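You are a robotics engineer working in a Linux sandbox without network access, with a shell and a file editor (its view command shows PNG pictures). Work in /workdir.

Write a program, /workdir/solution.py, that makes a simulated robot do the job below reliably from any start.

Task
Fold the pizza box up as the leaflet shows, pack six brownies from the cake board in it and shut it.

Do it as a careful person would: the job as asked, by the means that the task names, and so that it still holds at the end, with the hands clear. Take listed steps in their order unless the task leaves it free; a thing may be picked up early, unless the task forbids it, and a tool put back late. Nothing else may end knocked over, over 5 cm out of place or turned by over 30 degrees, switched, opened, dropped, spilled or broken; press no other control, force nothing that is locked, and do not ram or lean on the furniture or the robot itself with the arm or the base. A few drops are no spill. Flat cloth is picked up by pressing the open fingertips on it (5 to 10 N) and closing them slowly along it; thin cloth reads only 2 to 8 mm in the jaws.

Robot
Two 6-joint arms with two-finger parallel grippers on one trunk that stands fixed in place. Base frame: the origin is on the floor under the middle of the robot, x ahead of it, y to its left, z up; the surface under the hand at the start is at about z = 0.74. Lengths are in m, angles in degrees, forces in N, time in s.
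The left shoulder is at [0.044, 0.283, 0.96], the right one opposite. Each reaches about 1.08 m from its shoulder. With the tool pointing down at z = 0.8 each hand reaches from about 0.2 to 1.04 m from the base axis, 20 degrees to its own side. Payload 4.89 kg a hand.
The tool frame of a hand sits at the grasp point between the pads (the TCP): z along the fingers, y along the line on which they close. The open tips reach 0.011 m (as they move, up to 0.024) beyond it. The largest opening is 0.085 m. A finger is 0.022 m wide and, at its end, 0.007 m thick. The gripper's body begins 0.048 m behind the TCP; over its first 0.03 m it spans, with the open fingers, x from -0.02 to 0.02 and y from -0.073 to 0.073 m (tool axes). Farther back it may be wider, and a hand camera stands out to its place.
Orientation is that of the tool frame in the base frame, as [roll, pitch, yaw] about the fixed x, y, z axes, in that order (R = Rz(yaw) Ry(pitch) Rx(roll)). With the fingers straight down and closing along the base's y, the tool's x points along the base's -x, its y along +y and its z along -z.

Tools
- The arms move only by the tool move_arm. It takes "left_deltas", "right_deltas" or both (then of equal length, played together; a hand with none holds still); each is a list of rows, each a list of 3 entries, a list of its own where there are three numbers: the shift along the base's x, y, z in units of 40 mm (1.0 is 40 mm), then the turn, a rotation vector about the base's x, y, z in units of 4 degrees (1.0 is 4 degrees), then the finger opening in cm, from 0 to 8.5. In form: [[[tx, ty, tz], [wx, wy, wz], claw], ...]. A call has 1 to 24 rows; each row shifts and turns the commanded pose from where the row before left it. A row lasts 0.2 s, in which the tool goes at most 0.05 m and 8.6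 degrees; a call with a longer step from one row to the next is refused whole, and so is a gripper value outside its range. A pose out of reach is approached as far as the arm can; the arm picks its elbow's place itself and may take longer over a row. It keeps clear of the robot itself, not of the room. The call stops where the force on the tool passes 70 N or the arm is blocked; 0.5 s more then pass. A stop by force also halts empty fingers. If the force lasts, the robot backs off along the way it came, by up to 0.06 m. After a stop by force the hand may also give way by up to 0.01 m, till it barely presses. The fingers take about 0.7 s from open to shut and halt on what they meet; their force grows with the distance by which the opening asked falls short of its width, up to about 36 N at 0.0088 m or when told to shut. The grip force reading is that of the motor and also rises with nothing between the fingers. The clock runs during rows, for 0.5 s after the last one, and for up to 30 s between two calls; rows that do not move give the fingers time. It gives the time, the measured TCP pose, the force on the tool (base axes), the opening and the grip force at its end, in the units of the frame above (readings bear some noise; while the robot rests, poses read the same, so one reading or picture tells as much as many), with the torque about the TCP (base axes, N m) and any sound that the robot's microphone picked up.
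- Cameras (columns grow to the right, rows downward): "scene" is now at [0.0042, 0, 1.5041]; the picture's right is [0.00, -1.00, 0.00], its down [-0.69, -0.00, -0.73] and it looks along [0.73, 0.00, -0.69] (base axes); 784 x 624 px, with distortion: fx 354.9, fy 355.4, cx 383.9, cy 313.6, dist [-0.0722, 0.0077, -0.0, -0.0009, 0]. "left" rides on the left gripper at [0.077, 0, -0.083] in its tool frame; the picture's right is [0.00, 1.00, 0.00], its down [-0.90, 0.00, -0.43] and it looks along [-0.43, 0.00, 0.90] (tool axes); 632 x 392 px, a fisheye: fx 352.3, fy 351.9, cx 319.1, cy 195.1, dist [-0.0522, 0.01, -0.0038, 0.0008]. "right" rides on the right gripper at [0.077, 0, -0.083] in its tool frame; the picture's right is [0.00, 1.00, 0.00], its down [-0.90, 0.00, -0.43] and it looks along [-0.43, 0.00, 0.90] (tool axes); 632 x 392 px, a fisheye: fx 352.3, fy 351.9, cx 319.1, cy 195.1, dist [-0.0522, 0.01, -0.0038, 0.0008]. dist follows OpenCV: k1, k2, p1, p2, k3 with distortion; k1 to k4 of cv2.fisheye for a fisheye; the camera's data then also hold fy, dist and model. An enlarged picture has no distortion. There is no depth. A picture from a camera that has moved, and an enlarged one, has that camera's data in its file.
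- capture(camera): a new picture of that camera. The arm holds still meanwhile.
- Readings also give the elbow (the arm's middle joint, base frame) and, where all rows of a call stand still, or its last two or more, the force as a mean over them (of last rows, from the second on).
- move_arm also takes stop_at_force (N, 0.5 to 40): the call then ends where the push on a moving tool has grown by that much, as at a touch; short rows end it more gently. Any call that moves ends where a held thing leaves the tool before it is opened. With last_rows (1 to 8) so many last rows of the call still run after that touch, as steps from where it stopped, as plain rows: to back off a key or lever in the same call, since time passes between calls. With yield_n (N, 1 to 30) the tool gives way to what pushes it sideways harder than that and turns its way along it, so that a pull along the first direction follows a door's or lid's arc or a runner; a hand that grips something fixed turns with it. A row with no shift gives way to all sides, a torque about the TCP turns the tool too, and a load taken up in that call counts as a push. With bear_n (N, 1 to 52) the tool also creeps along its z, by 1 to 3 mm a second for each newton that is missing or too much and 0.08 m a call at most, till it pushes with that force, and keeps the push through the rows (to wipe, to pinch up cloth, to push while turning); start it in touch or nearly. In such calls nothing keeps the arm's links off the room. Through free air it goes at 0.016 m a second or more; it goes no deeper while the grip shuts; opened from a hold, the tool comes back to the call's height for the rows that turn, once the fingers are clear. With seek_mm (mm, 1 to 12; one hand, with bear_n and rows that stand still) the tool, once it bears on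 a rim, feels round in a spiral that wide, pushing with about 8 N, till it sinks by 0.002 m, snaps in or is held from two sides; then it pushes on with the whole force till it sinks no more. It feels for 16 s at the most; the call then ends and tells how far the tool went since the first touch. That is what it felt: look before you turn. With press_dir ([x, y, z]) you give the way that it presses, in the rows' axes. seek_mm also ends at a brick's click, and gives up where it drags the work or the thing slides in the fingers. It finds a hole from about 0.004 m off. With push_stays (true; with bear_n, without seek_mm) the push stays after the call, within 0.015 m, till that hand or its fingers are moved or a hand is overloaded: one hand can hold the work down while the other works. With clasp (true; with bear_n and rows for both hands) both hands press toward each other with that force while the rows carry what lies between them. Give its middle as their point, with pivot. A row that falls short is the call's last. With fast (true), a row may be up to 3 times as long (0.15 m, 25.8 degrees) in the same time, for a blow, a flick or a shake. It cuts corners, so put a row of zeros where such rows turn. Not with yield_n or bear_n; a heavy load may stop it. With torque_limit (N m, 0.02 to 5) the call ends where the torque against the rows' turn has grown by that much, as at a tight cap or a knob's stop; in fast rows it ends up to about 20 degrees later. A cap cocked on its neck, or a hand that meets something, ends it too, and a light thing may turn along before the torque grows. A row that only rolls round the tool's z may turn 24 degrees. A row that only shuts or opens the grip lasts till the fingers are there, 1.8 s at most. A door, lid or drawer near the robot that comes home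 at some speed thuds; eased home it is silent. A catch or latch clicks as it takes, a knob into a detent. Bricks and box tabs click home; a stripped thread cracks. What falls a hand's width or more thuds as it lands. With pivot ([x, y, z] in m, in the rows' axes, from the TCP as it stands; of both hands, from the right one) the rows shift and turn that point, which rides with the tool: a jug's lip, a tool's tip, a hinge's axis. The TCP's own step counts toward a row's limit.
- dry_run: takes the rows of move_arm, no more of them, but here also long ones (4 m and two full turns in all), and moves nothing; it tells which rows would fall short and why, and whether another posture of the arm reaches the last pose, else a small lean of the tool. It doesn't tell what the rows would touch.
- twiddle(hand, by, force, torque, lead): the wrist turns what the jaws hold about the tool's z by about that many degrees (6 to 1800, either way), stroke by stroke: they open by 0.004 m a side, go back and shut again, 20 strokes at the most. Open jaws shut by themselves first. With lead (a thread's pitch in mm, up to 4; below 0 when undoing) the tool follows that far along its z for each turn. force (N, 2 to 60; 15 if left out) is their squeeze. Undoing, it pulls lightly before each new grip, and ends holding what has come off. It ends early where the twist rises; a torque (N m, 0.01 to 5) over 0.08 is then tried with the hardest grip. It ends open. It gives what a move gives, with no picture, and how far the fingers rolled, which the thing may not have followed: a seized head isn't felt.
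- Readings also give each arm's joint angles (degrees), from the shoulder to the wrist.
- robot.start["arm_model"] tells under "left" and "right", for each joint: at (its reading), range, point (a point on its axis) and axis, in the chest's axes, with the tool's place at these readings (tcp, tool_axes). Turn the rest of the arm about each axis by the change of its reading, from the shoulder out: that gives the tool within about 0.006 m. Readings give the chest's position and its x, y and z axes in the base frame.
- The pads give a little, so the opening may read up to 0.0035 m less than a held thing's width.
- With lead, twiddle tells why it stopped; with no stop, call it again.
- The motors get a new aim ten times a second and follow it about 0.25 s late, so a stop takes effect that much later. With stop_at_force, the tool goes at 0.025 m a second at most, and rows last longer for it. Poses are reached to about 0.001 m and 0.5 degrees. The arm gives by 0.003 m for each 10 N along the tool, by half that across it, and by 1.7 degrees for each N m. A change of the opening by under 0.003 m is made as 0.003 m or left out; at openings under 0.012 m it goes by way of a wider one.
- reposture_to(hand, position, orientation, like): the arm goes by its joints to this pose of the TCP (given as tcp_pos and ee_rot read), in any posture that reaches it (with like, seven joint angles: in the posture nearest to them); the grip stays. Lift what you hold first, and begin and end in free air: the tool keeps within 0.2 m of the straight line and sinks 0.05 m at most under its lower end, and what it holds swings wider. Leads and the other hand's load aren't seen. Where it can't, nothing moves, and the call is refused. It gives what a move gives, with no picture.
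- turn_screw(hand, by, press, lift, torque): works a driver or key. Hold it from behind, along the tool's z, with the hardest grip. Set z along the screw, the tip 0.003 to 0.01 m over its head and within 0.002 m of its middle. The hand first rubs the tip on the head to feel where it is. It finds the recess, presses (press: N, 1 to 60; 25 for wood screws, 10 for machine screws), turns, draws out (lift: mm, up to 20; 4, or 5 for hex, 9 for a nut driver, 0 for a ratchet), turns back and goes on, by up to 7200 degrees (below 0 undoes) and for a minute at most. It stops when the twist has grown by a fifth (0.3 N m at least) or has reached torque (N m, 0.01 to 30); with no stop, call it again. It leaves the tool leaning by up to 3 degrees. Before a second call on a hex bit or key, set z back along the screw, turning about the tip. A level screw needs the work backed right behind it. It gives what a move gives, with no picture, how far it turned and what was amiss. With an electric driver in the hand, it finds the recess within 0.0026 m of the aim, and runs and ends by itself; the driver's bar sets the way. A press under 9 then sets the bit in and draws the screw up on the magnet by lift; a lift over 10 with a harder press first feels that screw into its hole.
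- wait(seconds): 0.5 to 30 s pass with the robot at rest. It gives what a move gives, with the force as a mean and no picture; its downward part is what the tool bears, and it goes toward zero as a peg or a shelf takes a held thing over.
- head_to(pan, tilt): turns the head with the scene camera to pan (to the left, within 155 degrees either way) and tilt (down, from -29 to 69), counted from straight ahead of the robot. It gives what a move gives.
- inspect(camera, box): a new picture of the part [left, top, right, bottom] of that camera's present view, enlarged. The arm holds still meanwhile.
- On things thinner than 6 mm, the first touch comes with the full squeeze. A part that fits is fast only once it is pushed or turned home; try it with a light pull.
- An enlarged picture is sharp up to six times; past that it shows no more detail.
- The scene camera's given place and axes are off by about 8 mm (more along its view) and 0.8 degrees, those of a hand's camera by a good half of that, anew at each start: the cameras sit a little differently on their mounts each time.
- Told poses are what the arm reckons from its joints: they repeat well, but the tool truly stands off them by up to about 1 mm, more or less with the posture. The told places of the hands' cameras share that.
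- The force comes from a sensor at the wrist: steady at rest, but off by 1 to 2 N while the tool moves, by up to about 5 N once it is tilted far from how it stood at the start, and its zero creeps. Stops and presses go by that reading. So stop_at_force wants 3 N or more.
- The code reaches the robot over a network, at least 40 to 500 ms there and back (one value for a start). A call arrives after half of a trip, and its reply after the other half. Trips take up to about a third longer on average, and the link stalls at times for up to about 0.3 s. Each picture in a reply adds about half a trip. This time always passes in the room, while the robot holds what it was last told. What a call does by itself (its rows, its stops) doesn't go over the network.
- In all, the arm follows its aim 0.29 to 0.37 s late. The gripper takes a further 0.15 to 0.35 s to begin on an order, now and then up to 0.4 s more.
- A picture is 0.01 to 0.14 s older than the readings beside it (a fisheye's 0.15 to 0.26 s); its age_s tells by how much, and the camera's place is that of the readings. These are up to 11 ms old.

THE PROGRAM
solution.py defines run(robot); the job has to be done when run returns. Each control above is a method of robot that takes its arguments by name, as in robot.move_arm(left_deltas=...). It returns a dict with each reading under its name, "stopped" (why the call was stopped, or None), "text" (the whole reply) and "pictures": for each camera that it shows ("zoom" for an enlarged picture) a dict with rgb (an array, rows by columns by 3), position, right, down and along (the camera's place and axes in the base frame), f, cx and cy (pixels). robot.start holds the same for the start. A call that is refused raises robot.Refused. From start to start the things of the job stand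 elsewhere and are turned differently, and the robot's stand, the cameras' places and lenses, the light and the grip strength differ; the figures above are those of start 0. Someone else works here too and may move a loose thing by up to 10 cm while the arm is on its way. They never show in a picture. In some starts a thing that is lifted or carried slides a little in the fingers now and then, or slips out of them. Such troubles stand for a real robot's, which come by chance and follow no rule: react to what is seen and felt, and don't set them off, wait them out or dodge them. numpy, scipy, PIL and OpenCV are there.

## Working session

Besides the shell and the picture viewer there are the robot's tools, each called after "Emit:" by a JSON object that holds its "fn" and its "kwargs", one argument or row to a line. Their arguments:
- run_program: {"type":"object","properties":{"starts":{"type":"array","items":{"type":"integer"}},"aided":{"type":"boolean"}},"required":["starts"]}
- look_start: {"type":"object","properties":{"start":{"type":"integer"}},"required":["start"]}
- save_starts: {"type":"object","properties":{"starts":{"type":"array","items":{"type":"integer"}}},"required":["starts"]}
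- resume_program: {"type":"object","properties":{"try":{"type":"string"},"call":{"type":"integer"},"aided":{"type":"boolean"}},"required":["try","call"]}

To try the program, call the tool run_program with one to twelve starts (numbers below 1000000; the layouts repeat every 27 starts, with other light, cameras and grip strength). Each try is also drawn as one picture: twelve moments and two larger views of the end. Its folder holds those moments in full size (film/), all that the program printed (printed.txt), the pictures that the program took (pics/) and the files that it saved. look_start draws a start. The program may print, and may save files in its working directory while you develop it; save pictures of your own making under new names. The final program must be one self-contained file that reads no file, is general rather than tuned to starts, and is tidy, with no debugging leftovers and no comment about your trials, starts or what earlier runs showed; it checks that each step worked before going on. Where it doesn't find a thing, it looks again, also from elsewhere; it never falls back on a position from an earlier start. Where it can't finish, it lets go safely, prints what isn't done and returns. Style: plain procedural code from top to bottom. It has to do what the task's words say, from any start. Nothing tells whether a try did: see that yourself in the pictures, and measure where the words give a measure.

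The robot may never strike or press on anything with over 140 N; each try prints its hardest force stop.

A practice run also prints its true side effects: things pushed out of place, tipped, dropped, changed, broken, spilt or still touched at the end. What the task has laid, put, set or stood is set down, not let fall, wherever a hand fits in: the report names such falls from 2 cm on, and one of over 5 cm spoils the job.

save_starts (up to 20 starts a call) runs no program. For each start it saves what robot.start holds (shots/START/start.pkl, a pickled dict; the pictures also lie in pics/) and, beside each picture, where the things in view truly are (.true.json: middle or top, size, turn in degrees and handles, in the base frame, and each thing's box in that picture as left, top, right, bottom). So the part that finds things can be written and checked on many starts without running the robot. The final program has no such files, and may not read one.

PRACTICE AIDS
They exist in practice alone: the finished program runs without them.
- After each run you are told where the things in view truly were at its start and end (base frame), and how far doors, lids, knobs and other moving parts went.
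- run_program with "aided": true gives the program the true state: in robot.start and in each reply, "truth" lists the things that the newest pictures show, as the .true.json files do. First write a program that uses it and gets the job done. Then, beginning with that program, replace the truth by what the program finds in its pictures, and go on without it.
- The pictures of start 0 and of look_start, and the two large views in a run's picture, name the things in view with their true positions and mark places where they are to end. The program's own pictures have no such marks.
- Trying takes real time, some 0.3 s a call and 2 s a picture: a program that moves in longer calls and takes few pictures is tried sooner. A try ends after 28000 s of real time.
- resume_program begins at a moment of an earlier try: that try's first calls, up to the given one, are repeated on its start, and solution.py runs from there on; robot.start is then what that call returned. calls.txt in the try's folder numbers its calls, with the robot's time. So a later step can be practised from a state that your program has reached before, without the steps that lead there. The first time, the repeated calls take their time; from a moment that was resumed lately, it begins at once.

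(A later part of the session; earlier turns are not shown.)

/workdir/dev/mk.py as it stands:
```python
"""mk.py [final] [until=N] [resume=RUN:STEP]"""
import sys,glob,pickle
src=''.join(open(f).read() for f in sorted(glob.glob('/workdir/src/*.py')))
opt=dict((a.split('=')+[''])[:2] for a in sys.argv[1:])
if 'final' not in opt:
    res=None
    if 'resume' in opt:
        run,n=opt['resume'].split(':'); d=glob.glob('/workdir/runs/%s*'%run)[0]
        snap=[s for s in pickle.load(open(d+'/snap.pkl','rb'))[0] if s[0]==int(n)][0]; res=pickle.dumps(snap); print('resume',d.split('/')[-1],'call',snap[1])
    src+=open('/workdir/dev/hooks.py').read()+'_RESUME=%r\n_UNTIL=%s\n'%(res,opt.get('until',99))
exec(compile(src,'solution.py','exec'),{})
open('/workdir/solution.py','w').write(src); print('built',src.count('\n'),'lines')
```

Emit:
{"fn": "run_program", "kwargs": {
  "starts": [252,213,224,237,238,239,128,133,134],
  "aided": true
}}

```text
start 252: the program ran to its end; ended at 884 s after 501 calls; force stops 0; side effects: none; picture: runs/076_start252/film.png
truly, at the start (base frame, m): pizza box middle [0.837, 0.196, 0.741], turned -13.0 degrees; brownie middle [0.8, -0.139, 0.76], turned -90.0 degrees; pizza box inside top [0.837, 0.198, 0.742], turned -13.0 degrees; brownie middle [0.72, -0.061, 0.76], turned -90.0 degrees; brownie middle [0.72, -0.139, 0.76], turned -91.0 degrees; brownie middle [0.8, -0.061, 0.76], turned -86.0 degrees; brownie middle [0.64, -0.061, 0.76], turned -86.0 degrees; brownie middle [0.64, -0.139, 0.76], turned -92.0 degrees; folded teal t-shirt middle [0.735, -0.299, 0.771], turned -89.0 degrees; folded teal t-shirt middle [0.745, -0.295, 0.75], turned -91.0 degrees; pizza box left side middle [0.717, 0.224,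 0.741], turned to 0.0 degrees (shut 90.0, open 0.0); pizza box left back ear middle [0.742, 0.332, 0.741], turned to 0.0 degrees (shut 90.0, open 0.0); pizza box left front ear middle [0.693, 0.114, 0.741], turned to -0.0 degrees (shut 90.0, open 0.0); pizza box left lid wing middle [0.777, 0.439, 0.741], turned to 0.0 degrees (shut 90.0, open 0.0); pizza box back wall middle [0.862, 0.306, 0.741], turned to -0.0 degrees (shut 90.0, open 0.0); cake board middle [0.72, -0.1, 0.745], turned -90.0 degrees
truly, at the end (base frame, m): pizza box middle [0.703, 0.085, 0.741], turned -2.0 degrees; brownie middle [0.738, 0.138, 0.752], turned -92.0 degrees; pizza box inside top [0.703, 0.087, 0.742], turned -2.0 degrees; brownie middle [0.672, 0.14, 0.752], turned -91.0 degrees; brownie middle [0.736, 0.09, 0.752], turned -91.0 degrees; brownie middle [0.67, 0.09, 0.752], turned -91.0 degrees; brownie middle [0.736, 0.042, 0.752], turned -91.0 degrees; brownie middle [0.67, 0.043, 0.752], turned -91.0 degrees; folded teal t-shirt middle [0.735, -0.299, 0.771], turned -89.0 degrees; folded teal t-shirt middle [0.745, -0.295, 0.75], turned -91.0 degrees
truly, parts that move: pizza box left side turns from 90 (shut) to 0 (open) degrees: 0 at the start, 0 to 161.2 on the way, 89.4 at the end; pizza box left back ear turns from 90 (shut) to 0 (open) degrees: 0 at the start, -74.5 to 172 on the way, 90.6 at the end; pizza box left front ear turns from 90 (shut) to 0 (open) degrees: -0 at the start, -74.5 to 156.7 on the way, 89.6 at the end; pizza box left lid wing turns from 90 (shut) to 0 (open) degrees: 0 at the start, 0 to 109.4 on the way, 88 at the end; pizza box back wall turns from 90 (shut) to 0 (open) degrees: -0 at the start, -1.3 to 90.5 on the way, 90.4 at the end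; pizza box front wall turns from 90 (shut) to 0 (open) degrees: -0 at the start, -2.9 to 90.6 on the way, 89.5 at the end; pizza box wall top turns from 90 (shut) to 0 (open) degrees: -0 at the start, -0.1 to 90.5 on the way, 84 at the end; pizza box inner wall turns from 90 (shut) to 0 (open) degrees: -0 at the start, -0 to 120.8 on the way, 95.2 at the end
The box is folded, packed with six brownies and shut.

start 213: the program ran to its end; ended at 841 s after 511 calls; force stops 0; side effects: none; picture: runs/076_start213/film.png
truly, at the start (base frame, m): pizza box middle [0.811, 0.152, 0.741], turned -6.0 degrees; brownie middle [0.69, -0.146, 0.76], turned -83.0 degrees; pizza box inside top [0.811, 0.154, 0.742], turned -6.0 degrees; brownie middle [0.77, -0.141, 0.76], turned -87.0 degrees; brownie middle [0.695, -0.224, 0.76], turned -88.0 degrees; brownie middle [0.775, -0.219, 0.76], turned -87.0 degrees; brownie middle [0.854, -0.215, 0.76], turned -87.0 degrees; brownie middle [0.85, -0.137, 0.76], turned -83.0 degrees; folded teal t-shirt middle [0.785, -0.4, 0.771], turned -89.0 degrees; cake board middle [0.772, -0.18, 0.745], turned -87.0 degrees; pizza box left side middle [0.689, 0.166, 0.741], turned to 0.0 degrees (shut 90.0, open 0.0); folded teal t-shirt middle [0.795, -0.396, 0.75], turned -91.0 degrees; pizza box left front ear middle [0.677, 0.055, 0.741], turned to -0.0 degrees (shut 90.0, open 0.0); pizza box left back ear middle [0.702, 0.277, 0.741], turned to 0.0 degrees (shut 90.0, open 0.0); pizza box left lid wing middle [0.724, 0.387, 0.741], turned to 0.0 degrees (shut 90.0, open 0.0)
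truly, at the end (base frame, m): pizza box middle [0.726, 0.007, 0.741], turned -1.0 degrees; brownie middle [0.759, 0.061, 0.752], turned -90.0 degrees; pizza box inside top [0.726, 0.008, 0.742], turned -1.0 degrees; brownie middle [0.694, 0.061, 0.752], turned -90.0 degrees; brownie middle [0.759, 0.011, 0.752], turned -90.0 degrees; brownie middle [0.693, 0.015, 0.752], turned -90.0 degrees; brownie middle [0.759, -0.037, 0.752], turned -91.0 degrees; brownie middle [0.693, -0.035, 0.752], turned -90.0 degrees; folded teal t-shirt middle [0.785, -0.4, 0.771], turned -89.0 degrees; folded teal t-shirt middle [0.795, -0.396, 0.75], turned -91.0 degrees
truly, parts that move: pizza box left side turns from 90 (shut) to 0 (open) degrees: 0 at the start, 0 to 160.5 on the way, 89.3 at the end; pizza box left front ear turns from 90 (shut) to 0 (open) degrees: -0 at the start, -72.1 to 158.6 on the way, 89.6 at the end; pizza box left back ear turns from 90 (shut) to 0 (open) degrees: 0 at the start, -72.1 to 172 on the way, 90 at the end; pizza box left lid wing turns from 90 (shut) to 0 (open) degrees: 0 at the start, 0 to 109.6 on the way, 88 at the end; pizza box lid flap turns from 90 (shut) to 0 (open) degrees: 0 at the start, -0.3 to 124.3 on the way, 88.2 at the end; pizza box front wall turns from 90 (shut) to 0 (open) degrees: -0 at the start, -2.9 to 90.6 on the way, 89.5 at the end; pizza box wall top turns from 90 (shut) to 0 (open) degrees: -0 at the start, -0.1 to 91.2 on the way, 85.2 at the end; pizza box inner wall turns from 90 (shut) to 0 (open) degrees: -0 at the start, -0 to 116.4 on the way, 94 at the end
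The box is folded, packed with six brownies and shut.

start 224: the program ran to its end; ended at 864 s after 487 calls; force stops 0; side effects: none; picture: runs/076_start224/film.png
truly, at the start (base frame, m): pizza box middle [0.667, 0.219, 0.741], turned -3.0 degrees; brownie middle [0.642, -0.136, 0.76], turned -90.0 degrees; pizza box inside top [0.667, 0.22, 0.742], turned -3.0 degrees; brownie middle [0.639, -0.058, 0.76], turned -85.0 degrees; brownie middle [0.799, -0.053, 0.76], turned -85.0 degrees; brownie middle [0.722, -0.134, 0.76], turned -89.0 degrees; brownie middle [0.802, -0.131, 0.76], turned -88.0 degrees; brownie middle [0.719, -0.056, 0.76], turned -88.0 degrees; pizza box left side middle [0.545, 0.224, 0.741], turned to -0.0 degrees (shut 90.0, open 0.0); pizza box left front ear middle [0.54, 0.112, 0.741], turned to -0.0 degrees (shut 90.0, open 0.0); pizza box front wall middle [0.662, 0.107, 0.741], turned to -0.0 degrees (shut 90.0, open 0.0); pizza box wall top middle [0.661, 0.078, 0.741], turned to -0.0 degrees (shut 90.0, open 0.0); pizza box inner wall middle [0.66, 0.049, 0.741], turned to -0.0 degrees (shut 90.0, open 0.0); pizza box left back ear middle [0.55, 0.335, 0.741], turned to 0.0 degrees (shut 90.0, open 0.0); pizza box back wall middle [0.672, 0.331, 0.741], turned to -0.0 degrees (shut 90.0, open 0.0); pizza box right side middle [0.79, 0.213, 0.741], turned to 0.0 degrees (shut 90.0, open 0.0)
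truly, at the end (base frame, m): pizza box middle [0.703, 0.095, 0.741], turned -2.0 degrees; brownie middle [0.738, 0.147, 0.752], turned -90.0 degrees; pizza box inside top [0.703, 0.096, 0.742], turned -2.0 degrees; brownie middle [0.672, 0.149, 0.752], turned -92.0 degrees; brownie middle [0.737, 0.099, 0.752], turned -91.0 degrees; brownie middle [0.671, 0.1, 0.752], turned -91.0 degrees; brownie middle [0.736, 0.052, 0.752], turned -90.0 degrees; brownie middle [0.671, 0.052, 0.752], turned -89.0 degrees; folded teal t-shirt middle [0.735, -0.3, 0.771], turned -89.0 degrees; folded teal t-shirt middle [0.745, -0.296, 0.75], turned -91.0 degrees
truly, parts that move: pizza box left side turns from 90 (shut) to 0 (open) degrees: -0 at the start, -0 to 161.7 on the way, 89.4 at the end; pizza box left front ear turns from 90 (shut) to 0 (open) degrees: -0 at the start, -76.4 to 158.3 on the way, 89.6 at the end; pizza box front wall turns from 90 (shut) to 0 (open) degrees: -0 at the start, -3.7 to 90.6 on the way, 89.5 at the end; pizza box wall top turns from 90 (shut) to 0 (open) degrees: -0 at the start, -0.1 to 91.3 on the way, 85.2 at the end; pizza box inner wall turns from 90 (shut) to 0 (open) degrees: -0 at the start, -0 to 120.6 on the way, 94 at the end; pizza box left back ear turns from 90 (shut) to 0 (open) degrees: 0 at the start, -76.4 to 172 on the way, 90.5 at the end; pizza box back wall turns from 90 (shut) to 0 (open) degrees: -0 at the start, -0.9 to 90.5 on the way, 90.5 at the end; pizza box right side turns from 90 (shut) to 0 (open) degrees: 0 at the start, 0 to 159.1 on the way, 89.3 at the end
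The box is folded, packed with six brownies and shut.

start 237: the program ran to its end; ended at 1065 s after 536 calls; force stops 0; side effects: none; picture: runs/076_start237/film.png
truly, at the start (base frame, m): pizza box middle [0.819, 0.272, 0.741], turned 29.0 degrees; brownie middle [0.788, -0.006, 0.76], turned -86.0 degrees; pizza box inside top [0.818, 0.273, 0.742], turned 29.0 degrees; brownie middle [0.628, -0.006, 0.76], turned -86.0 degrees; brownie middle [0.629, -0.084, 0.76], turned -92.0 degrees; brownie middle [0.709, -0.084, 0.76], turned -91.0 degrees; brownie middle [0.708, -0.006, 0.76], turned -90.0 degrees; brownie middle [0.789, -0.084, 0.76], turned -90.0 degrees; pizza box left lid wing middle [0.612, 0.411, 0.741], turned to 0.0 degrees (shut 90.0, open 0.0); pizza box left back ear middle [0.658, 0.309, 0.741], turned to 0.0 degrees (shut 90.0, open 0.0); pizza box lid middle [0.712, 0.463, 0.741], turned to 0.0 degrees (shut 90.0, open 0.0); pizza box back wall middle [0.764, 0.37, 0.741], turned to -0.0 degrees (shut 90.0, open 0.0); folded teal t-shirt middle [0.735, -0.25, 0.771], turned -89.0 degrees; pizza box lid flap middle [0.661, 0.553, 0.741], turned to 0.0 degrees (shut 90.0, open 0.0); pizza box left side middle [0.712, 0.212, 0.741], turned to 0.0 degrees (shut 90.0, open 0.0); cake board middle [0.708, -0.045, 0.745], turned -90.0 degrees
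truly, at the end (base frame, m): pizza box middle [0.699, 0.145, 0.741], turned 0.0 degrees; brownie middle [0.731, 0.197, 0.752], turned -90.0 degrees; pizza box inside top [0.699, 0.146, 0.742], turned 0.0 degrees; brownie middle [0.664, 0.199, 0.752], turned -90.0 degrees; brownie middle [0.731, 0.15, 0.752], turned -90.0 degrees; brownie middle [0.665, 0.15, 0.752], turned -90.0 degrees; brownie middle [0.732, 0.103, 0.752], turned -89.0 degrees; brownie middle [0.665, 0.103, 0.752], turned -90.0 degrees; folded teal t-shirt middle [0.735, -0.25, 0.771], turned -89.0 degrees; pizza box left back ear middle [0.631, 0.227, 0.768], turned to 91.4 degrees (shut 90.0, open 0.0); folded teal t-shirt middle [0.745, -0.246, 0.75], turned -91.0 degrees
truly, parts that move: pizza box left lid wing turns from 90 (shut) to 0 (open) degrees: 0 at the start, 0 to 109.7 on the way, 88 at the end; pizza box left back ear turns from 90 (shut) to 0 (open) degrees: 0 at the start, -74.6 to 171.6 on the way, 91.4 at the end; pizza box lid turns from 90 (shut) to 0 (open) degrees: 0 at the start, -0.3 to 92.3 on the way, 92.3 at the end; pizza box back wall turns from 90 (shut) to 0 (open) degrees: -0 at the start, -1.2 to 90.5 on the way, 90.5 at the end; pizza box lid flap turns from 90 (shut) to 0 (open) degrees: 0 at the start, -0.1 to 124 on the way, 88 at the end; pizza box left side turns from 90 (shut) to 0 (open) degrees: 0 at the start, 0 to 161.3 on the way, 89.5 at the end; pizza box right lid wing turns from 90 (shut) to 0 (open) degrees: 0 at the start, 0 to 109.7 on the way, 88 at the end; pizza box left front ear turns from 90 (shut) to 0 (open) degrees: -0 at the start, -74.7 to 157.9 on the way, 89.6 at the end
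The box is folded, packed with six brownies and shut.

start 238: the program ran to its end; ended at 927 s after 516 calls; force stops 0; side effects: none; picture: runs/076_start238/film.png
truly, at the start (base frame, m): pizza box middle [0.731, 0.206, 0.741], turned -11.0 degrees; brownie middle [0.647, -0.065, 0.76], turned -87.0 degrees; pizza box inside top [0.731, 0.207, 0.742], turned -11.0 degrees; brownie middle [0.726, -0.144, 0.76], turned -91.0 degrees; brownie middle [0.646, -0.143, 0.76], turned -92.0 degrees; brownie middle [0.806, -0.145, 0.76], turned -91.0 degrees; brownie middle [0.807, -0.067, 0.76], turned -87.0 degrees; brownie middle [0.727, -0.066, 0.76], turned -91.0 degrees; pizza box left side middle [0.611, 0.23, 0.741], turned to 0.0 degrees (shut 90.0, open 0.0); folded teal t-shirt middle [0.735, -0.35, 0.771], turned -89.0 degrees; pizza box left front ear middle [0.589, 0.12, 0.741], turned to -0.0 degrees (shut 90.0, open 0.0); pizza box front wall middle [0.709, 0.096, 0.741], turned to -0.0 degrees (shut 90.0, open 0.0); pizza box wall top middle [0.703, 0.067, 0.741], turned to -0.0 degrees (shut 90.0, open 0.0); folded teal t-shirt middle [0.745, -0.346, 0.75], turned -91.0 degrees; pizza box left back ear middle [0.633, 0.339, 0.741], turned to 0.0 degrees (shut 90.0, open 0.0); pizza box back wall middle [0.753, 0.316, 0.741], turned to -0.0 degrees (shut 90.0, open 0.0)
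truly, at the end (base frame, m): pizza box middle [0.704, 0.08, 0.741], turned -1.0 degrees; brownie middle [0.737, 0.133, 0.752], turned -91.0 degrees; pizza box inside top [0.704, 0.081, 0.742], turned -1.0 degrees; brownie middle [0.671, 0.135, 0.752], turned -91.0 degrees; brownie middle [0.736, 0.084, 0.752], turned -91.0 degrees; brownie middle [0.671, 0.086, 0.752], turned -91.0 degrees; brownie middle [0.736, 0.036, 0.752], turned -91.0 degrees; brownie middle [0.671, 0.038, 0.752], turned -90.0 degrees; folded teal t-shirt middle [0.735, -0.35, 0.771], turned -89.0 degrees; folded teal t-shirt middle [0.745, -0.346, 0.75], turned -91.0 degrees
truly, parts that move: pizza box left side turns from 90 (shut) to 0 (open) degrees: 0 at the start, 0 to 161.5 on the way, 90.4 at the end; pizza box left front ear turns from 90 (shut) to 0 (open) degrees: -0 at the start, -75.7 to 157.9 on the way, 89.6 at the end; pizza box front wall turns from 90 (shut) to 0 (open) degrees: -0 at the start, -3.9 to 91.4 on the way, 89.5 at the end; pizza box wall top turns from 90 (shut) to 0 (open) degrees: -0 at the start, -0 to 92.9 on the way, 85.9 at the end; pizza box left back ear turns from 90 (shut) to 0 (open) degrees: 0 at the start, -75.6 to 172 on the way, 91 at the end; pizza box back wall turns from 90 (shut) to 0 (open) degrees: -0 at the start, -1.2 to 90.5 on the way, 90.5 at the end; pizza box left lid wing turns from 90 (shut) to 0 (open) degrees: 0 at the start, 0 to 109.8 on the way, 88.1 at the end; pizza box lid flap turns from 90 (shut) to 0 (open) degrees: 0 at the start, -1 to 123.7 on the way, 88.4 at the end
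The box is folded, packed with six brownies and shut.

start 239: the program ran to its end; ended at 886 s after 506 calls; force stops 0; side effects: none; picture: runs/076_start239/film.png
truly, at the start (base frame, m): pizza box middle [0.834, 0.172, 0.741], turned 20.0 degrees; brownie middle [0.69, -0.239, 0.76], turned -92.0 degrees; pizza box inside top [0.833, 0.173, 0.742], turned 20.0 degrees; brownie middle [0.77, -0.239, 0.76], turned -91.0 degrees; brownie middle [0.85, -0.161, 0.76], turned -86.0 degrees; brownie middle [0.85, -0.239, 0.76], turned -90.0 degrees; brownie middle [0.69, -0.161, 0.76], turned -86.0 degrees; brownie middle [0.77, -0.161, 0.76], turned -90.0 degrees; pizza box left side middle [0.718, 0.13, 0.741], turned to 0.0 degrees (shut 90.0, open 0.0); pizza box left back ear middle [0.681, 0.234, 0.741], turned to 0.0 degrees (shut 90.0, open 0.0); pizza box left front ear middle [0.757, 0.024, 0.741], turned to -0.0 degrees (shut 90.0, open 0.0); pizza box left lid wing middle [0.651, 0.343, 0.741], turned to 0.0 degrees (shut 90.0, open 0.0); folded teal t-shirt middle [0.785, -0.4, 0.771], turned -89.0 degrees; folded teal t-shirt middle [0.795, -0.396, 0.75], turned -91.0 degrees; cake board middle [0.77, -0.2, 0.745], turned -90.0 degrees; pizza box back wall middle [0.795, 0.277, 0.741], turned to -0.0 degrees (shut 90.0, open 0.0)
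truly, at the end (base frame, m): pizza box middle [0.724, -0.009, 0.741], turned -1.0 degrees; brownie middle [0.756, 0.045, 0.752], turned -91.0 degrees; pizza box inside top [0.724, -0.008, 0.742], turned -1.0 degrees; brownie middle [0.756, -0.005, 0.752], turned -91.0 degrees; brownie middle [0.755, -0.054, 0.752], turned -91.0 degrees; folded teal t-shirt middle [0.785, -0.4, 0.771], turned -89.0 degrees; folded teal t-shirt middle [0.795, -0.396, 0.75], turned -91.0 degrees
truly, parts that move: pizza box left side turns from 90 (shut) to 0 (open) degrees: 0 at the start, -0.1 to 160.4 on the way, 89.3 at the end; pizza box left back ear turns from 90 (shut) to 0 (open) degrees: 0 at the start, -71.2 to 172 on the way, 90.4 at the end; pizza box left front ear turns from 90 (shut) to 0 (open) degrees: -0 at the start, -71.2 to 158.1 on the way, 89.6 at the end; pizza box left lid wing turns from 90 (shut) to 0 (open) degrees: 0 at the start, -0.3 to 109.1 on the way, 88 at the end; pizza box back wall turns from 90 (shut) to 0 (open) degrees: -0 at the start, -1.1 to 90.5 on the way, 90.1 at the end; pizza box lid flap turns from 90 (shut) to 0 (open) degrees: 0 at the start, 0 to 124.7 on the way, 88.1 at the end; pizza box lid turns from 90 (shut) to 0 (open) degrees: 0 at the start, 0 to 92.1 on the way, 92.1 at the end; pizza box front wall turns from 90 (shut) to 0 (open) degrees: -0 at the start, -3.6 to 90.6 on the way, 89.5 at the end
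The box is folded, packed with six brownies and shut.

start 128: the program ran to its end; ended at 843 s after 523 calls; force stops 0; side effects: none; picture: runs/076_start128/film.png
truly, at the start (base frame, m): pizza box middle [0.763, 0.224, 0.741], turned 30.0 degrees; brownie middle [0.677, -0.117, 0.76], turned -92.0 degrees; pizza box inside top [0.763, 0.225, 0.742], turned 30.0 degrees; brownie middle [0.757, -0.118, 0.76], turned -91.0 degrees; brownie middle [0.837, -0.118, 0.76], turned -91.0 degrees; brownie middle [0.838, -0.04, 0.76], turned -87.0 degrees; brownie middle [0.758, -0.04, 0.76], turned -91.0 degrees; brownie middle [0.678, -0.039, 0.76], turned -87.0 degrees; folded teal t-shirt middle [0.735, -0.3, 0.771], turned -89.0 degrees; folded teal t-shirt middle [0.745, -0.296, 0.75], turned -91.0 degrees; pizza box left back ear middle [0.602, 0.26, 0.741], turned to 0.0 degrees (shut 90.0, open 0.0); pizza box left side middle [0.657, 0.163, 0.741], turned to 0.0 degrees (shut 90.0, open 0.0); pizza box left lid wing middle [0.555, 0.362, 0.741], turned to 0.0 degrees (shut 90.0, open 0.0); pizza box back wall middle [0.708, 0.321, 0.741], turned to -0.0 degrees (shut 90.0, open 0.0); cake board middle [0.758, -0.079, 0.745], turned -91.0 degrees; pizza box lid middle [0.654, 0.415, 0.741], turned to -0.0 degrees (shut 90.0, open 0.0)
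truly, at the end (base frame, m): pizza box middle [0.701, 0.107, 0.741], turned -1.0 degrees; brownie middle [0.733, 0.161, 0.752], turned -90.0 degrees; pizza box inside top [0.701, 0.109, 0.742], turned -1.0 degrees; brownie middle [0.667, 0.162, 0.752], turned -90.0 degrees; brownie middle [0.733, 0.112, 0.752], turned -91.0 degrees; brownie middle [0.668, 0.114, 0.752], turned -90.0 degrees; brownie middle [0.733, 0.064, 0.752], turned -90.0 degrees; brownie middle [0.668, 0.066, 0.752], turned -90.0 degrees; folded teal t-shirt middle [0.735, -0.3, 0.771], turned -89.0 degrees; folded teal t-shirt middle [0.745, -0.296, 0.75], turned -91.0 degrees
truly, parts that move: pizza box left back ear turns from 90 (shut) to 0 (open) degrees: 0 at the start, -75.7 to 172 on the way, 90 at the end; pizza box left side turns from 90 (shut) to 0 (open) degrees: 0 at the start, 0 to 161.6 on the way, 89.3 at the end; pizza box left lid wing turns from 90 (shut) to 0 (open) degrees: 0 at the start, 0 to 108.8 on the way, 88 at the end; pizza box back wall turns from 90 (shut) to 0 (open) degrees: -0 at the start, -1.2 to 90.5 on the way, 90 at the end; pizza box lid turns from 90 (shut) to 0 (open) degrees: -0 at the start, -0.4 to 92.3 on the way, 92.3 at the end; pizza box lid flap turns from 90 (shut) to 0 (open) degrees: 0 at the start, 0 to 124.7 on the way, 88 at the end; pizza box right lid wing turns from 90 (shut) to 0 (open) degrees: 0 at the start, -0.2 to 110.3 on the way, 88 at the end; pizza box left front ear turns from 90 (shut) to 0 (open) degrees: -0 at the start, -75.8 to 154.6 on the way, 89.6 at the end
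The box is folded, packed with six brownies and shut.

start 133: the program ran to its end; ended at 1158 s after 668 calls; force stops 0; side effects: none; picture: runs/076_start133/film.png
truly, at the start (base frame, m): pizza box middle [0.786, 0.216, 0.741], turned -21.0 degrees; brownie middle [0.624, -0.092, 0.76], turned -84.0 degrees; pizza box inside top [0.786, 0.218, 0.742], turned -21.0 degrees; brownie middle [0.704, -0.089, 0.76], turned -88.0 degrees; brownie middle [0.707, -0.167, 0.76], turned -88.0 degrees; brownie middle [0.787, -0.164, 0.76], turned -88.0 degrees; brownie middle [0.784, -0.086, 0.76], turned -84.0 degrees; brownie middle [0.627, -0.17, 0.76], turned -90.0 degrees; pizza box left side middle [0.671, 0.261, 0.741], turned to 0.0 degrees (shut 90.0, open 0.0); pizza box left back ear middle [0.712, 0.365, 0.741], turned to 0.0 degrees (shut 90.0, open 0.0); pizza box left front ear middle [0.631, 0.156, 0.741], turned to -0.0 degrees (shut 90.0, open 0.0); pizza box front wall middle [0.745, 0.112, 0.741], turned to -0.0 degrees (shut 90.0, open 0.0); pizza box back wall middle [0.826, 0.321, 0.741], turned to -0.0 degrees (shut 90.0, open 0.0); pizza box wall top middle [0.734, 0.085, 0.741], turned to -0.0 degrees (shut 90.0, open 0.0); pizza box left lid wing middle [0.761, 0.465, 0.741], turned to 0.0 degrees (shut 90.0, open 0.0); pizza box inner wall middle [0.724, 0.058, 0.741], turned to -0.0 degrees (shut 90.0, open 0.0)
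truly, at the end (base frame, m): pizza box middle [0.702, 0.06, 0.741], turned -2.0 degrees; brownie middle [0.736, 0.114, 0.752], turned -91.0 degrees; pizza box inside top [0.702, 0.062, 0.742], turned -2.0 degrees; brownie middle [0.67, 0.116, 0.752], turned -91.0 degrees; brownie middle [0.735, 0.064, 0.752], turned -92.0 degrees; brownie middle [0.669, 0.067, 0.752], turned -91.0 degrees; brownie middle [0.734, 0.018, 0.752], turned -91.0 degrees; brownie middle [0.668, 0.02, 0.752], turned -91.0 degrees; folded teal t-shirt middle [0.735, -0.349, 0.771], turned -89.0 degrees; folded teal t-shirt middle [0.745, -0.345, 0.75], turned -91.0 degrees
truly, parts that move: pizza box left side turns from 90 (shut) to 0 (open) degrees: 0 at the start, 0 to 161.9 on the way, 89.3 at the end; pizza box left back ear turns from 90 (shut) to 0 (open) degrees: 0 at the start, -77.7 to 172 on the way, 90.4 at the end; pizza box left front ear turns from 90 (shut) to 0 (open) degrees: -0 at the start, -76.5 to 157.9 on the way, 89.6 at the end; pizza box front wall turns from 90 (shut) to 0 (open) degrees: -0 at the start, -3.8 to 90.6 on the way, 89.5 at the end; pizza box back wall turns from 90 (shut) to 0 (open) degrees: -0 at the start, -1 to 90.5 on the way, 90.5 at the end; pizza box wall top turns from 90 (shut) to 0 (open) degrees: -0 at the start, -0.1 to 90.9 on the way, 85.3 at the end; pizza box left lid wing turns from 90 (shut) to 0 (open) degrees: 0 at the start, 0 to 109.9 on the way, 88 at the end; pizza box inner wall turns from 90 (shut) to 0 (open) degrees: -0 at the start, -0 to 119.7 on the way, 93.9 at the end
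The box is folded, packed with six brownies and shut.

start 134: the program ran to its end; ended at 866 s after 519 calls; force stops 0; side effects: none; picture: runs/076_start134/film.png
truly, at the start (base frame, m): pizza box middle [0.799, 0.249, 0.741], turned 10.0 degrees; brownie middle [0.7, -0.125, 0.76], turned -91.0 degrees; pizza box inside top [0.799, 0.251, 0.742], turned 10.0 degrees; brownie middle [0.62, -0.125, 0.76], turned -92.0 degrees; brownie middle [0.62, -0.047, 0.76], turned -86.0 degrees; brownie middle [0.78, -0.125, 0.76], turned -90.0 degrees; brownie middle [0.78, -0.047, 0.76], turned -86.0 degrees; brownie middle [0.7, -0.047, 0.76], turned -90.0 degrees; pizza box left side middle [0.678, 0.228, 0.741], turned to 0.0 degrees (shut 90.0, open 0.0); pizza box left back ear middle [0.659, 0.337, 0.741], turned to 0.0 degrees (shut 90.0, open 0.0); pizza box left front ear middle [0.698, 0.118, 0.741], turned to -0.0 degrees (shut 90.0, open 0.0); cake board middle [0.7, -0.086, 0.745], turned -90.0 degrees; pizza box back wall middle [0.779, 0.36, 0.741], turned to -0.0 degrees (shut 90.0, open 0.0); folded teal t-shirt middle [0.735, -0.3, 0.771], turned -89.0 degrees; pizza box left lid wing middle [0.649, 0.449, 0.741], turned to 0.0 degrees (shut 90.0, open 0.0); pizza box front wall middle [0.819, 0.139, 0.741], turned to -0.0 degrees (shut 90.0, open 0.0)
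truly, at the end (base frame, m): pizza box middle [0.703, 0.097, 0.741], turned 0.0 degrees; brownie middle [0.736, 0.151, 0.752], turned -89.0 degrees; pizza box inside top [0.703, 0.099, 0.742], turned 0.0 degrees; brownie middle [0.669, 0.15, 0.752], turned -89.0 degrees; brownie middle [0.737, 0.103, 0.752], turned -89.0 degrees; brownie middle [0.67, 0.102, 0.752], turned -89.0 degrees; brownie middle [0.738, 0.055, 0.752], turned -89.0 degrees; brownie middle [0.672, 0.054, 0.752], turned -89.0 degrees; folded teal t-shirt middle [0.735, -0.3, 0.771], turned -89.0 degrees; folded teal t-shirt middle [0.745, -0.296, 0.75], turned -91.0 degrees
truly, parts that move: pizza box left side turns from 90 (shut) to 0 (open) degrees: 0 at the start, 0 to 161.9 on the way, 89.4 at the end; pizza box left back ear turns from 90 (shut) to 0 (open) degrees: 0 at the start, -77.3 to 172 on the way, 90.4 at the end; pizza box left front ear turns from 90 (shut) to 0 (open) degrees: -0 at the start, -76.5 to 158 on the way, 89.6 at the end; pizza box back wall turns from 90 (shut) to 0 (open) degrees: -0 at the start, -1.2 to 90.5 on the way, 90.3 at the end; pizza box left lid wing turns from 90 (shut) to 0 (open) degrees: 0 at the start, 0 to 109.6 on the way, 88 at the end; pizza box front wall turns from 90 (shut) to 0 (open) degrees: -0 at the start, -3.9 to 90.6 on the way, 89.5 at the end; pizza box lid flap turns from 90 (shut) to 0 (open) degrees: 0 at the start, 0 to 124.5 on the way, 88.4 at the end; pizza box lid turns from 90 (shut) to 0 (open) degrees: 0 at the start, -0.7 to 91.9 on the way, 91.9 at the end
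The box is folded, packed with six brownies and shut.
```

```bash
cd /workdir; W=170 ./g 073 '^FAIL|NOMATCH|Error'
```

```text
== runs/073*grep: runs/073*/log.txt: No such file or directory
```

```bash
cd /workdir; W=170 ./g 076 '^FAIL|NOMATCH|Error'; for d in runs/076*; do grep '^END' $d/log.txt | grep -oE '\(\[[-0-9, ]+\], [0-9]+\)' | awk -F'[][, ]+' '{ if (($2>0?$2:-$2)<60 && ($3>0?$3:-$3)<65 && $4<14) n++ } END {printf "%d ", n}'; done; echo; grep -E '^STEP' runs/076_start133/log.txt | awk '{for(i=1;i<=NF;i++) if($i=="call") printf "%s:%s ", $2,$(i+1)}'
```

```text
== runs/076_start128
 LOOK 30 place_blank:818/slide_blank NOMATCH box(26.9 8.4 15.0) q0 | true 
== runs/076_start133
FAIL 4 fold_side (-1,) 0 call 91 a side does not come up | box(-1.1 0.4 -0.3)
FAIL 4 fold_side (-1,) 1 call 148 a side does not come up | box(-1.2 0.6 -0.2)
== runs/076_start134
== runs/076_start213
== runs/076_start224
== runs/076_start237
 LOOK 30 place_blank:818/slide_blank NOMATCH box(29.9 3.7 11.0) q0 | true 
== runs/076_start238
== runs/076_start239
== runs/076_start252
6 6 6 6 6 6 6 6 6 
0:17 1:20 2:21 3:39 4:189 5:225 6:241 7:250 8:259 9:268 10:290 11:305 12:334 13:347 14:352 15:361 16:370 17:378 18:387 19:402 20:448 21:486 22:532 23:565 24:598 25:640 26:655 27:668 
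```

```bash
cd /workdir && ls && python3 dev/mk.py && wc -l solution.py src/*.py && diff -rq src keep/src_073; cat g
```

```text
all0.png
all1.png
all2.png
dev
g
keep
l
leaf.png
o.jpg
o.png
pics
runs
s
shots
solution.py
src
start0
built 1602 lines
  1602 solution.py
   169 src/a_model.py
   269 src/b_vision.py
   299 src/c_motion.py
   278 src/d_tray.py
   480 src/e_lid.py
  3097 total
#!/bin/bash
# g RUN [pattern]: step summary (or matching lines) of the logs of a run
cd /workdir; for d in runs/$1*; do echo "== $d"; grep -E "${2:-^STEP|^FAIL|^END|NOMATCH|Error}" $d/log.txt | sed -E 's/ +/ /g; s/\[ /[/g; s/ \]/]/g' | cut -c1-${W:-210}; done
```

```bash
cd /workdir && cat src/d_tray.py
```

```text
# ---------------------------------------------------------------- sides, ears and front wall

def under_leaflet():
    """The points along the blank's far edge beyond which there is card instead of table."""
    pic = zoom_on_box()
    rims = [RIMS[name] for name in (('ear', 1, -1), ('side', 1), ('ear', 1, 1), ('wing', 1))]
    points = np.vstack([(rim + 0.005 * outward)[outward[:, 0] > 0.7] for rim, outward in rims])
    uv = project(pic, S.state, [[to_room(point) for point in points]])
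    return points[sample(pic['card'], uv)[0] > 0.5]


def free_blank(attempt):
    """Eases the leaflet off the blank if it stands on its edge, as it would be dragged along."""
    covered = under_leaflet()
    if len(covered) < 3:
        return
    turn, holder = down(0, (-1, 0.5), 42), down(0, (-0.6, -1), 38)
    y = covered[:, 1].max() - 0.025
    goal = np.array([HALF_X + WALL + 0.008 + 0.004 * attempt, y, 0.014]) - turn @ (0, 0, TIP)
    held = np.array([-0.06, np.clip(y - 0.1, -0.06, 0.06), 0])
    hover({'left': [(goal + (-0.06, 0.02, 0.1), turn, 0)],
           'right': [(held + 0.14 * EZ, holder, 0), (held + 0.09 * EZ, holder, 0)]}, anywhere=True)
    pin('right', 40)
    move({'left': [(goal - 0.06 * EX,)]})
    move({'left': [(goal,)]}, step=0.003, stop_at_force=12)
    shift('left', (-0.05, 0, 0.03))
    park()
    look()
    require(len(under_leaflet()) < 3, 'the leaflet stands on the flat box')


def slide_blank():
    """Slides and turns the flat blank under the open left fingers, till it lies at the place of work.

    They press near an end of the back wall, where it turns best, but never beyond the table's edge.
    """
    for _ in range(6):
        if in_place(0.012, 3.5):
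            return
        goal = dict(S.work, yaw=S.work['yaw'] + 0.15 * (S.work['yaw'] - S.state['yaw']))
        spot = (0.08, 0.112)
        if S.state['x'] > S.edge + 0.09:
            spot = (-0.08, 0.112)
            goal['x'] = max(goal['x'], S.edge + 0.07)
        hover({'left': [((*spot, 0.14), down(), 8.5), ((*spot, 0.08), down(), 8.5)]}, anywhere=True)
        touch_card('left')
        height = reached('left')[2]
        move({'left': [(None,)] * 3}, bear_n=8)
        S.state.update(goal)
        with suppress(Slipped):
            move({'left': [((*spot, height), down())]}, step=0.008, turn=3, bear_n=8)
        rise(['left'], 0.14)
        look()
    require(in_place(0.02, 6), 'the flat box does not follow the fingers')


def slide_by_side():
    """Takes the half-folded box by its near side and slides it to the place of work."""
    leaning = rot(EY, -8)

    def holding(_, opening, above=0.0):
        return leaning @ [0, 0, 0.03 + TIP + above] + [-HALF_X, 0, CARD / 2], leaning @ down(90), opening

    hover({'left': [holding(0, 5, 0.12), holding(0, 5, 0.07)]}, anywhere=True)
    take_panel('left', holding, [0], 5, 0.07)
    S.state.update(S.work)
    move({'left': [holding(0, 0)]}, step=0.012, turn=3)
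    jaws('left', 3)
    move({'left': [holding(0, 3, 0.12)]})
    look()


def place_blank(attempt):
    """Brings the blank to where both arms reach all of it, clear of the board."""
    if not S.work:
        nearest = min(outline(S.state)[:, 0].min(), S.board_corners[:, 0].min())
        S.work = {'x': np.clip(nearest + 0.085, 0.7, 0.735),
                  'y': max(0.18, S.board_corners[:, 1].max() + 0.225), 'yaw': 3.0}
    slide_blank()


def seat(hand, edge, out, newtons):
    """Presses the flank of the shut fingers against a cut edge; tells whether it is there, down by the table."""
    point = edge + out * (FINGER + 0.005)
    move({hand: [(point + (TIP + 0.004) * EZ,)]}, step=0.01)
    on_table = shift(hand, -0.0055 * EZ, step=0.001, stop_at_force=3)
    height = (reached(hand)[2] if on_table else TIP) - 0.0005
    require(height < TIP + 0.0015, 'the fingers do not get down beside an edge')
    move({hand: [(point + height * EZ,)]})
    met = shift(hand, -0.016 * out, step=0.0012, stop_at_force=5)
    if met:
        bear(hand, newtons, -out)
    return met


def arc(hand, out, radius, first, last, ease=0.0, **options):
    """Carries the hand up round a crease; out is the direction from the crease to the hand."""
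    start = aimed(hand) - radius * (out * cos(first) + EZ * sin(first))
    angles = np.linspace(first, last, int((last - first) / 2.5) + 1)[1:]
    move({hand: [(start + radius * (out * cos(a) + EZ * sin(a)) + out * ease * (a - first) / (last - first),)
                 for a in angles]}, **options)


def fold_side(attempt, s):
    """Lifts a side by friction on its edge and creases it far past upright, as it springs back."""
    y, out = 0.035, s * EX
    holder = down(0, (-0.3 * s - 0.3, -1), 35)
    hover({'left': [((s * 0.17, y, 0.14), down(), 0), ((s * 0.17, y, 0.1), down(), 0)],
           'right': [((-0.01 * s, -0.08, 0.14), holder, 0), ((-0.01 * s, -0.05, 0.1), holder, 0)]})
    pin('right', 45)
    edge = np.array([s * (HALF_X + WALL), y, 0])
    move({'left': [(edge + out * (FINGER + 0.005) + 0.035 * EZ,)]})
    zero = force('left')
    for newtons in np.arange(16.0, 23, 2) + attempt:
        lifted = not seat('left', edge, out, newtons)
        if not lifted:
            arc('left', out, WALL, 0, 24, bear_n=newtons, press_dir=-out)
            lifted = (force('left') - zero) @ out > 3
        move({'left': [((edge[0] + s * (FINGER + 0.012), y, aimed('left')[2]),)]}, step=0.008)
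        expect({('side', s): 7 if lifted else 2}, False)
        look()
        if lifted:
            break
    if seat('left', edge, out, 10):
        arc('left', out, WALL, 8, 60, 0.002)

    def pushing(a):
        return ((s * (HALF_X + FINGER + 0.042 * cos(a) + 0.001 * sin(a)), y,
                 TIP + 0.001 + 0.042 * sin(a) - 0.001 * cos(a)),)

    expect({('side', s): 82, ('ear', s, -1): -28, ('ear', s, 1): -28})
    move({'left': [pushing(90)]}, step=0.004)
    move({'left': [pushing(a) for a in range(95, 156, 5)]})
    folded = np.linalg.norm(force('left') - zero) > 3.5
    move({'left': [pushing(a) for a in (159, 163, 166)]})
    move({'left': [pushing(a) for a in range(150, 59, -15)]})
    rise(HANDS, 0.14)
    if not folded:
        expect({('side', s): 0, ('ear', s, -1): 0, ('ear', s, 1): 0})
    require(folded, 'a side does not come up')


def fold_ear(attempt, s, e):
    """Takes an ear between the jaws, lifts it over the edge of the flat wall and swings it far past its place."""
    if reached('right')[2] > 0.05:
        holder = down(90, (0, -1), 40)
        hover({'right': [((-0.02, -0.19, 0.14), holder, 0), ((-0.02, -0.18, 0.09), holder, 0)]})
        pin('right', 15)
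    leaning = rot(EY, s * (6 if (s, e) == (1, -1) else 8))

    def holding(a, opening, above=0.0):
        swing = rot(EZ, s * e * a)
        point = np.array([0, e * EAR_Y, 0.022 + TIP + above]) + swing @ [0, e * 0.047, 0]
        return leaning @ point + [s * HALF_X, 0, CARD / 2], leaning @ swing @ down(-s * e * 90), opening

    first = take_panel('left', holding, (-25, 25, 70), 5.5, 0.07)
    lift = 0.003 + 0.0015 * attempt
    move({'left': [holding(a, 0, lift) for a in np.linspace(first, first + 37, 7)]})
    require(holds_card('left'), 'an ear catches on the wall beside it')
    expect({('ear', s, e): 83})
    move({'left': [holding(a, 0, lift * np.clip((70 - a) / 50, 0, 1)) for a in np.linspace(first + 37, 158, 22)[1:]]})
    held = holds_card('left')
    move({'left': [holding(a, 0) for a in np.linspace(158, 85, 10)[1:]]})
    jaws('left', 2)
    move({'left': [holding(85, 2, 0.09)]})
    require(held, 'an ear slipped from the fingers')
    require(look() < 0.025 and in_place(0.03, 9), 'the box turned with an ear')


def lift_front(attempt):
    """Lifts the front wall with the inner wall, by friction on the inner wall's short edge."""
    holder, edge = down(-90, (0, 1), 35), np.array([-INNER_X, -0.185, 0])
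    beside = edge - EX * 0.023
    rise(HANDS, 0.14)
    hover({'left': [((0, -0.04, 0.15), holder, 0), ((0, -0.05, 0.1), holder, 0)],
           'right': [(beside + 0.14 * EZ, down(), 0), (beside + 0.1 * EZ, down(), 0)]})
    pin('left', 48)
    expect({'front': S.state['front']})
    radius = -edge[1] - HALF_Y
    for newtons in np.arange(13.0, 18, 2) + attempt:
        if S.state['front'] > 28:
            break
        move({'right': [(beside + 0.04 * EZ,)]})
        require(seat('right', edge, -EX, newtons), 'the fingers do not meet the inner wall')
        for first, last, ease in ((0, 12, 0), (12, 40, 0), (40, 88, 3)):
            if force('right')[0] < -4:
                arc('right', -EY, radius, first, last, bear_n=newtons - ease, press_dir=EX)
        move({'right': [((beside[0] - 0.005, *aimed('right')[1:]),)]}, step=0.008)
        move({'right': [(beside + [-0.005, -0.06, 0.12],)]})
        look()
    rise(HANDS, 0.15)
    require(S.state['front'] > 28, 'the front wall does not come up')


def pin_floor():
    """Holds the floor down with the left hand, leaving the front wall free."""
    if reached('left')[2] > 0.05:
        holder = down(0, (0, 1), 35)
        hover({'left': [((0, 0.035, 0.15), holder, 0), ((0, 0.035, 0.11), holder, 0)]})
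        pin('left', 30)


def bend_inner_wall(attempt):
    """Creases the inner wall, so that pressing on it later rolls it over and doesn't flatten the front."""
    pin_floor()

    def holding(front, bend, opening, back=0.0):
        point = (np.array([-0.02, -HALF_Y, CARD / 2]) + WALL * across(180 - front)
                 + WALL_TOP * across(180 - front - 0.15 * bend) + 0.03 * across(180 - front - bend))
        turn = rot(EX, 90 - front - bend) @ rot(EY, -20)
        return point + turn @ EZ * (TIP + back), turn @ down(), opening

    front = S.state['front']
    move({'right': [((-0.12, -0.2, 0.15), None, 4.5)]})
    take_panel('right', lambda *grasp: holding(front, *grasp), (0, 40), 4.5, 0.05)
    expect({'inner': 46})
    move({'right': [holding(*angles, 0) for angles in ((39, 30), (35, 60), (25, 85), (15, 105))]}, turn=5, step=0.005)
    held = holds_card('right')
    move({'right': [holding(30, 52, 0)]}, turn=5, step=0.005)
    jaws('right', 3)
    move({'right': [holding(30, 52, 3, 0.05)]})
    require(held, 'the inner wall slipped from the fingers')
    expect({'front': 36})


def roll_front(attempt):
    """The right hand stands the front wall up and bears on its top, the left rolls the inner wall down."""
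    pin_floor()
    turn = down(90, (0, -1), 30)

    def behind_ridge(front, off=0.0):
        point = (np.array([-0.018, -HALF_Y, CARD / 2]) + (WALL + WALL_TOP) * across(180 - front)
                 + (CARD / 2 + off) * across(270 - front))
        slid = FINGER * np.clip((90 - front) / 40, 0, 1)
        return point + rot(EX, 30) @ [0, -slid, TIP + 0.002], turn, 0

    start = behind_ridge(30, 0.015)[0]
    move({'right': [(start + [0, -0.03, 0.08], turn, 0), (start + [0, -0.01, 0], turn, 0)]})
    move({'right': [behind_ridge(a) for a in range(30, 91, 5)]})
    bear('right', 20)
    rise(['left'], 0.15)
    expect({'front': 90, 'top': 4, 'inner': 58})
    look()
    for s in (1, -1):
        beside = np.array([s * (HALF_X + CARD / 2 + FINGER + 0.02), 0.035, TIP + 0.035])
        move({'left': [(beside + 0.08 * EZ, down()), (beside,)]})
        move({'left': [(beside - s * 0.022 * EX,)]}, step=0.005)
        move({'left': [(beside,), (beside + 0.08 * EZ,)]})

    def on_inner_wall(bend):
        ridge = np.array([0.024, -HALF_Y, CARD / 2 + WALL]) + WALL_TOP * across(90 - np.clip(bend - 100, 0, 80))
        point = ridge + 0.039 * across(90 - bend) + (CARD / 2 + FINGER * abs(sin(bend - 125))) * across(180 - bend)
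        return point + TIP * across(55), down(-90, (0, 1), 35), 0

    point, axes, _ = on_inner_wall(60)
    move({'left': [(point + (0, 0.02, 0.04), axes, 0), (point + 0.03 * EZ,)]})
    for first, last in ((60, 120), (125, 140), (145, 160), (165, 170), (175, 180), (185, 185)):
        move({'left': [on_inner_wall(bend) for bend in range(first, last + 1, 5)]})
        require(np.linalg.norm(force('left')) < 50, 'the inner wall jams')
    bear('left', 8, -EY, 8)
    for first, last, newtons in ((30, 15, 25), (15, 0, 35), (0, 0, 50)):
        sync('right')
        tip = reached('right') - TIP * across(90 + first)
        move({'right': [(tip + TIP * across(90 + a), down(90, (0, -1), a)) for a in np.linspace(first, last, 7)[1:]]},
             bear_n=newtons, push_stays=True, press_dir=-EZ)
    sync('left')
    shift('left', (0, 0.005, 0), step=0.003)
    rise(['right'], 0.11)
    move({'right': [((-0.02, -0.18, 0.16),)]})
    shift('left', (0, 0.025, 0.03))
    rise(HANDS, 0.16)
    require(S.clicks >= 2, 'the tabs of the inner wall do not click into their slots')
    locked = ('front', 'top', 'inner', ('side', -1), ('side', 1), ('ear', -1, -1), ('ear', 1, -1))
    expect(dict.fromkeys(locked, 89.5), False)
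    S.rolled = True
    S.work.update(y=max(0.18, S.board_corners[:, 1].max() + 0.16), yaw=8.0)
```

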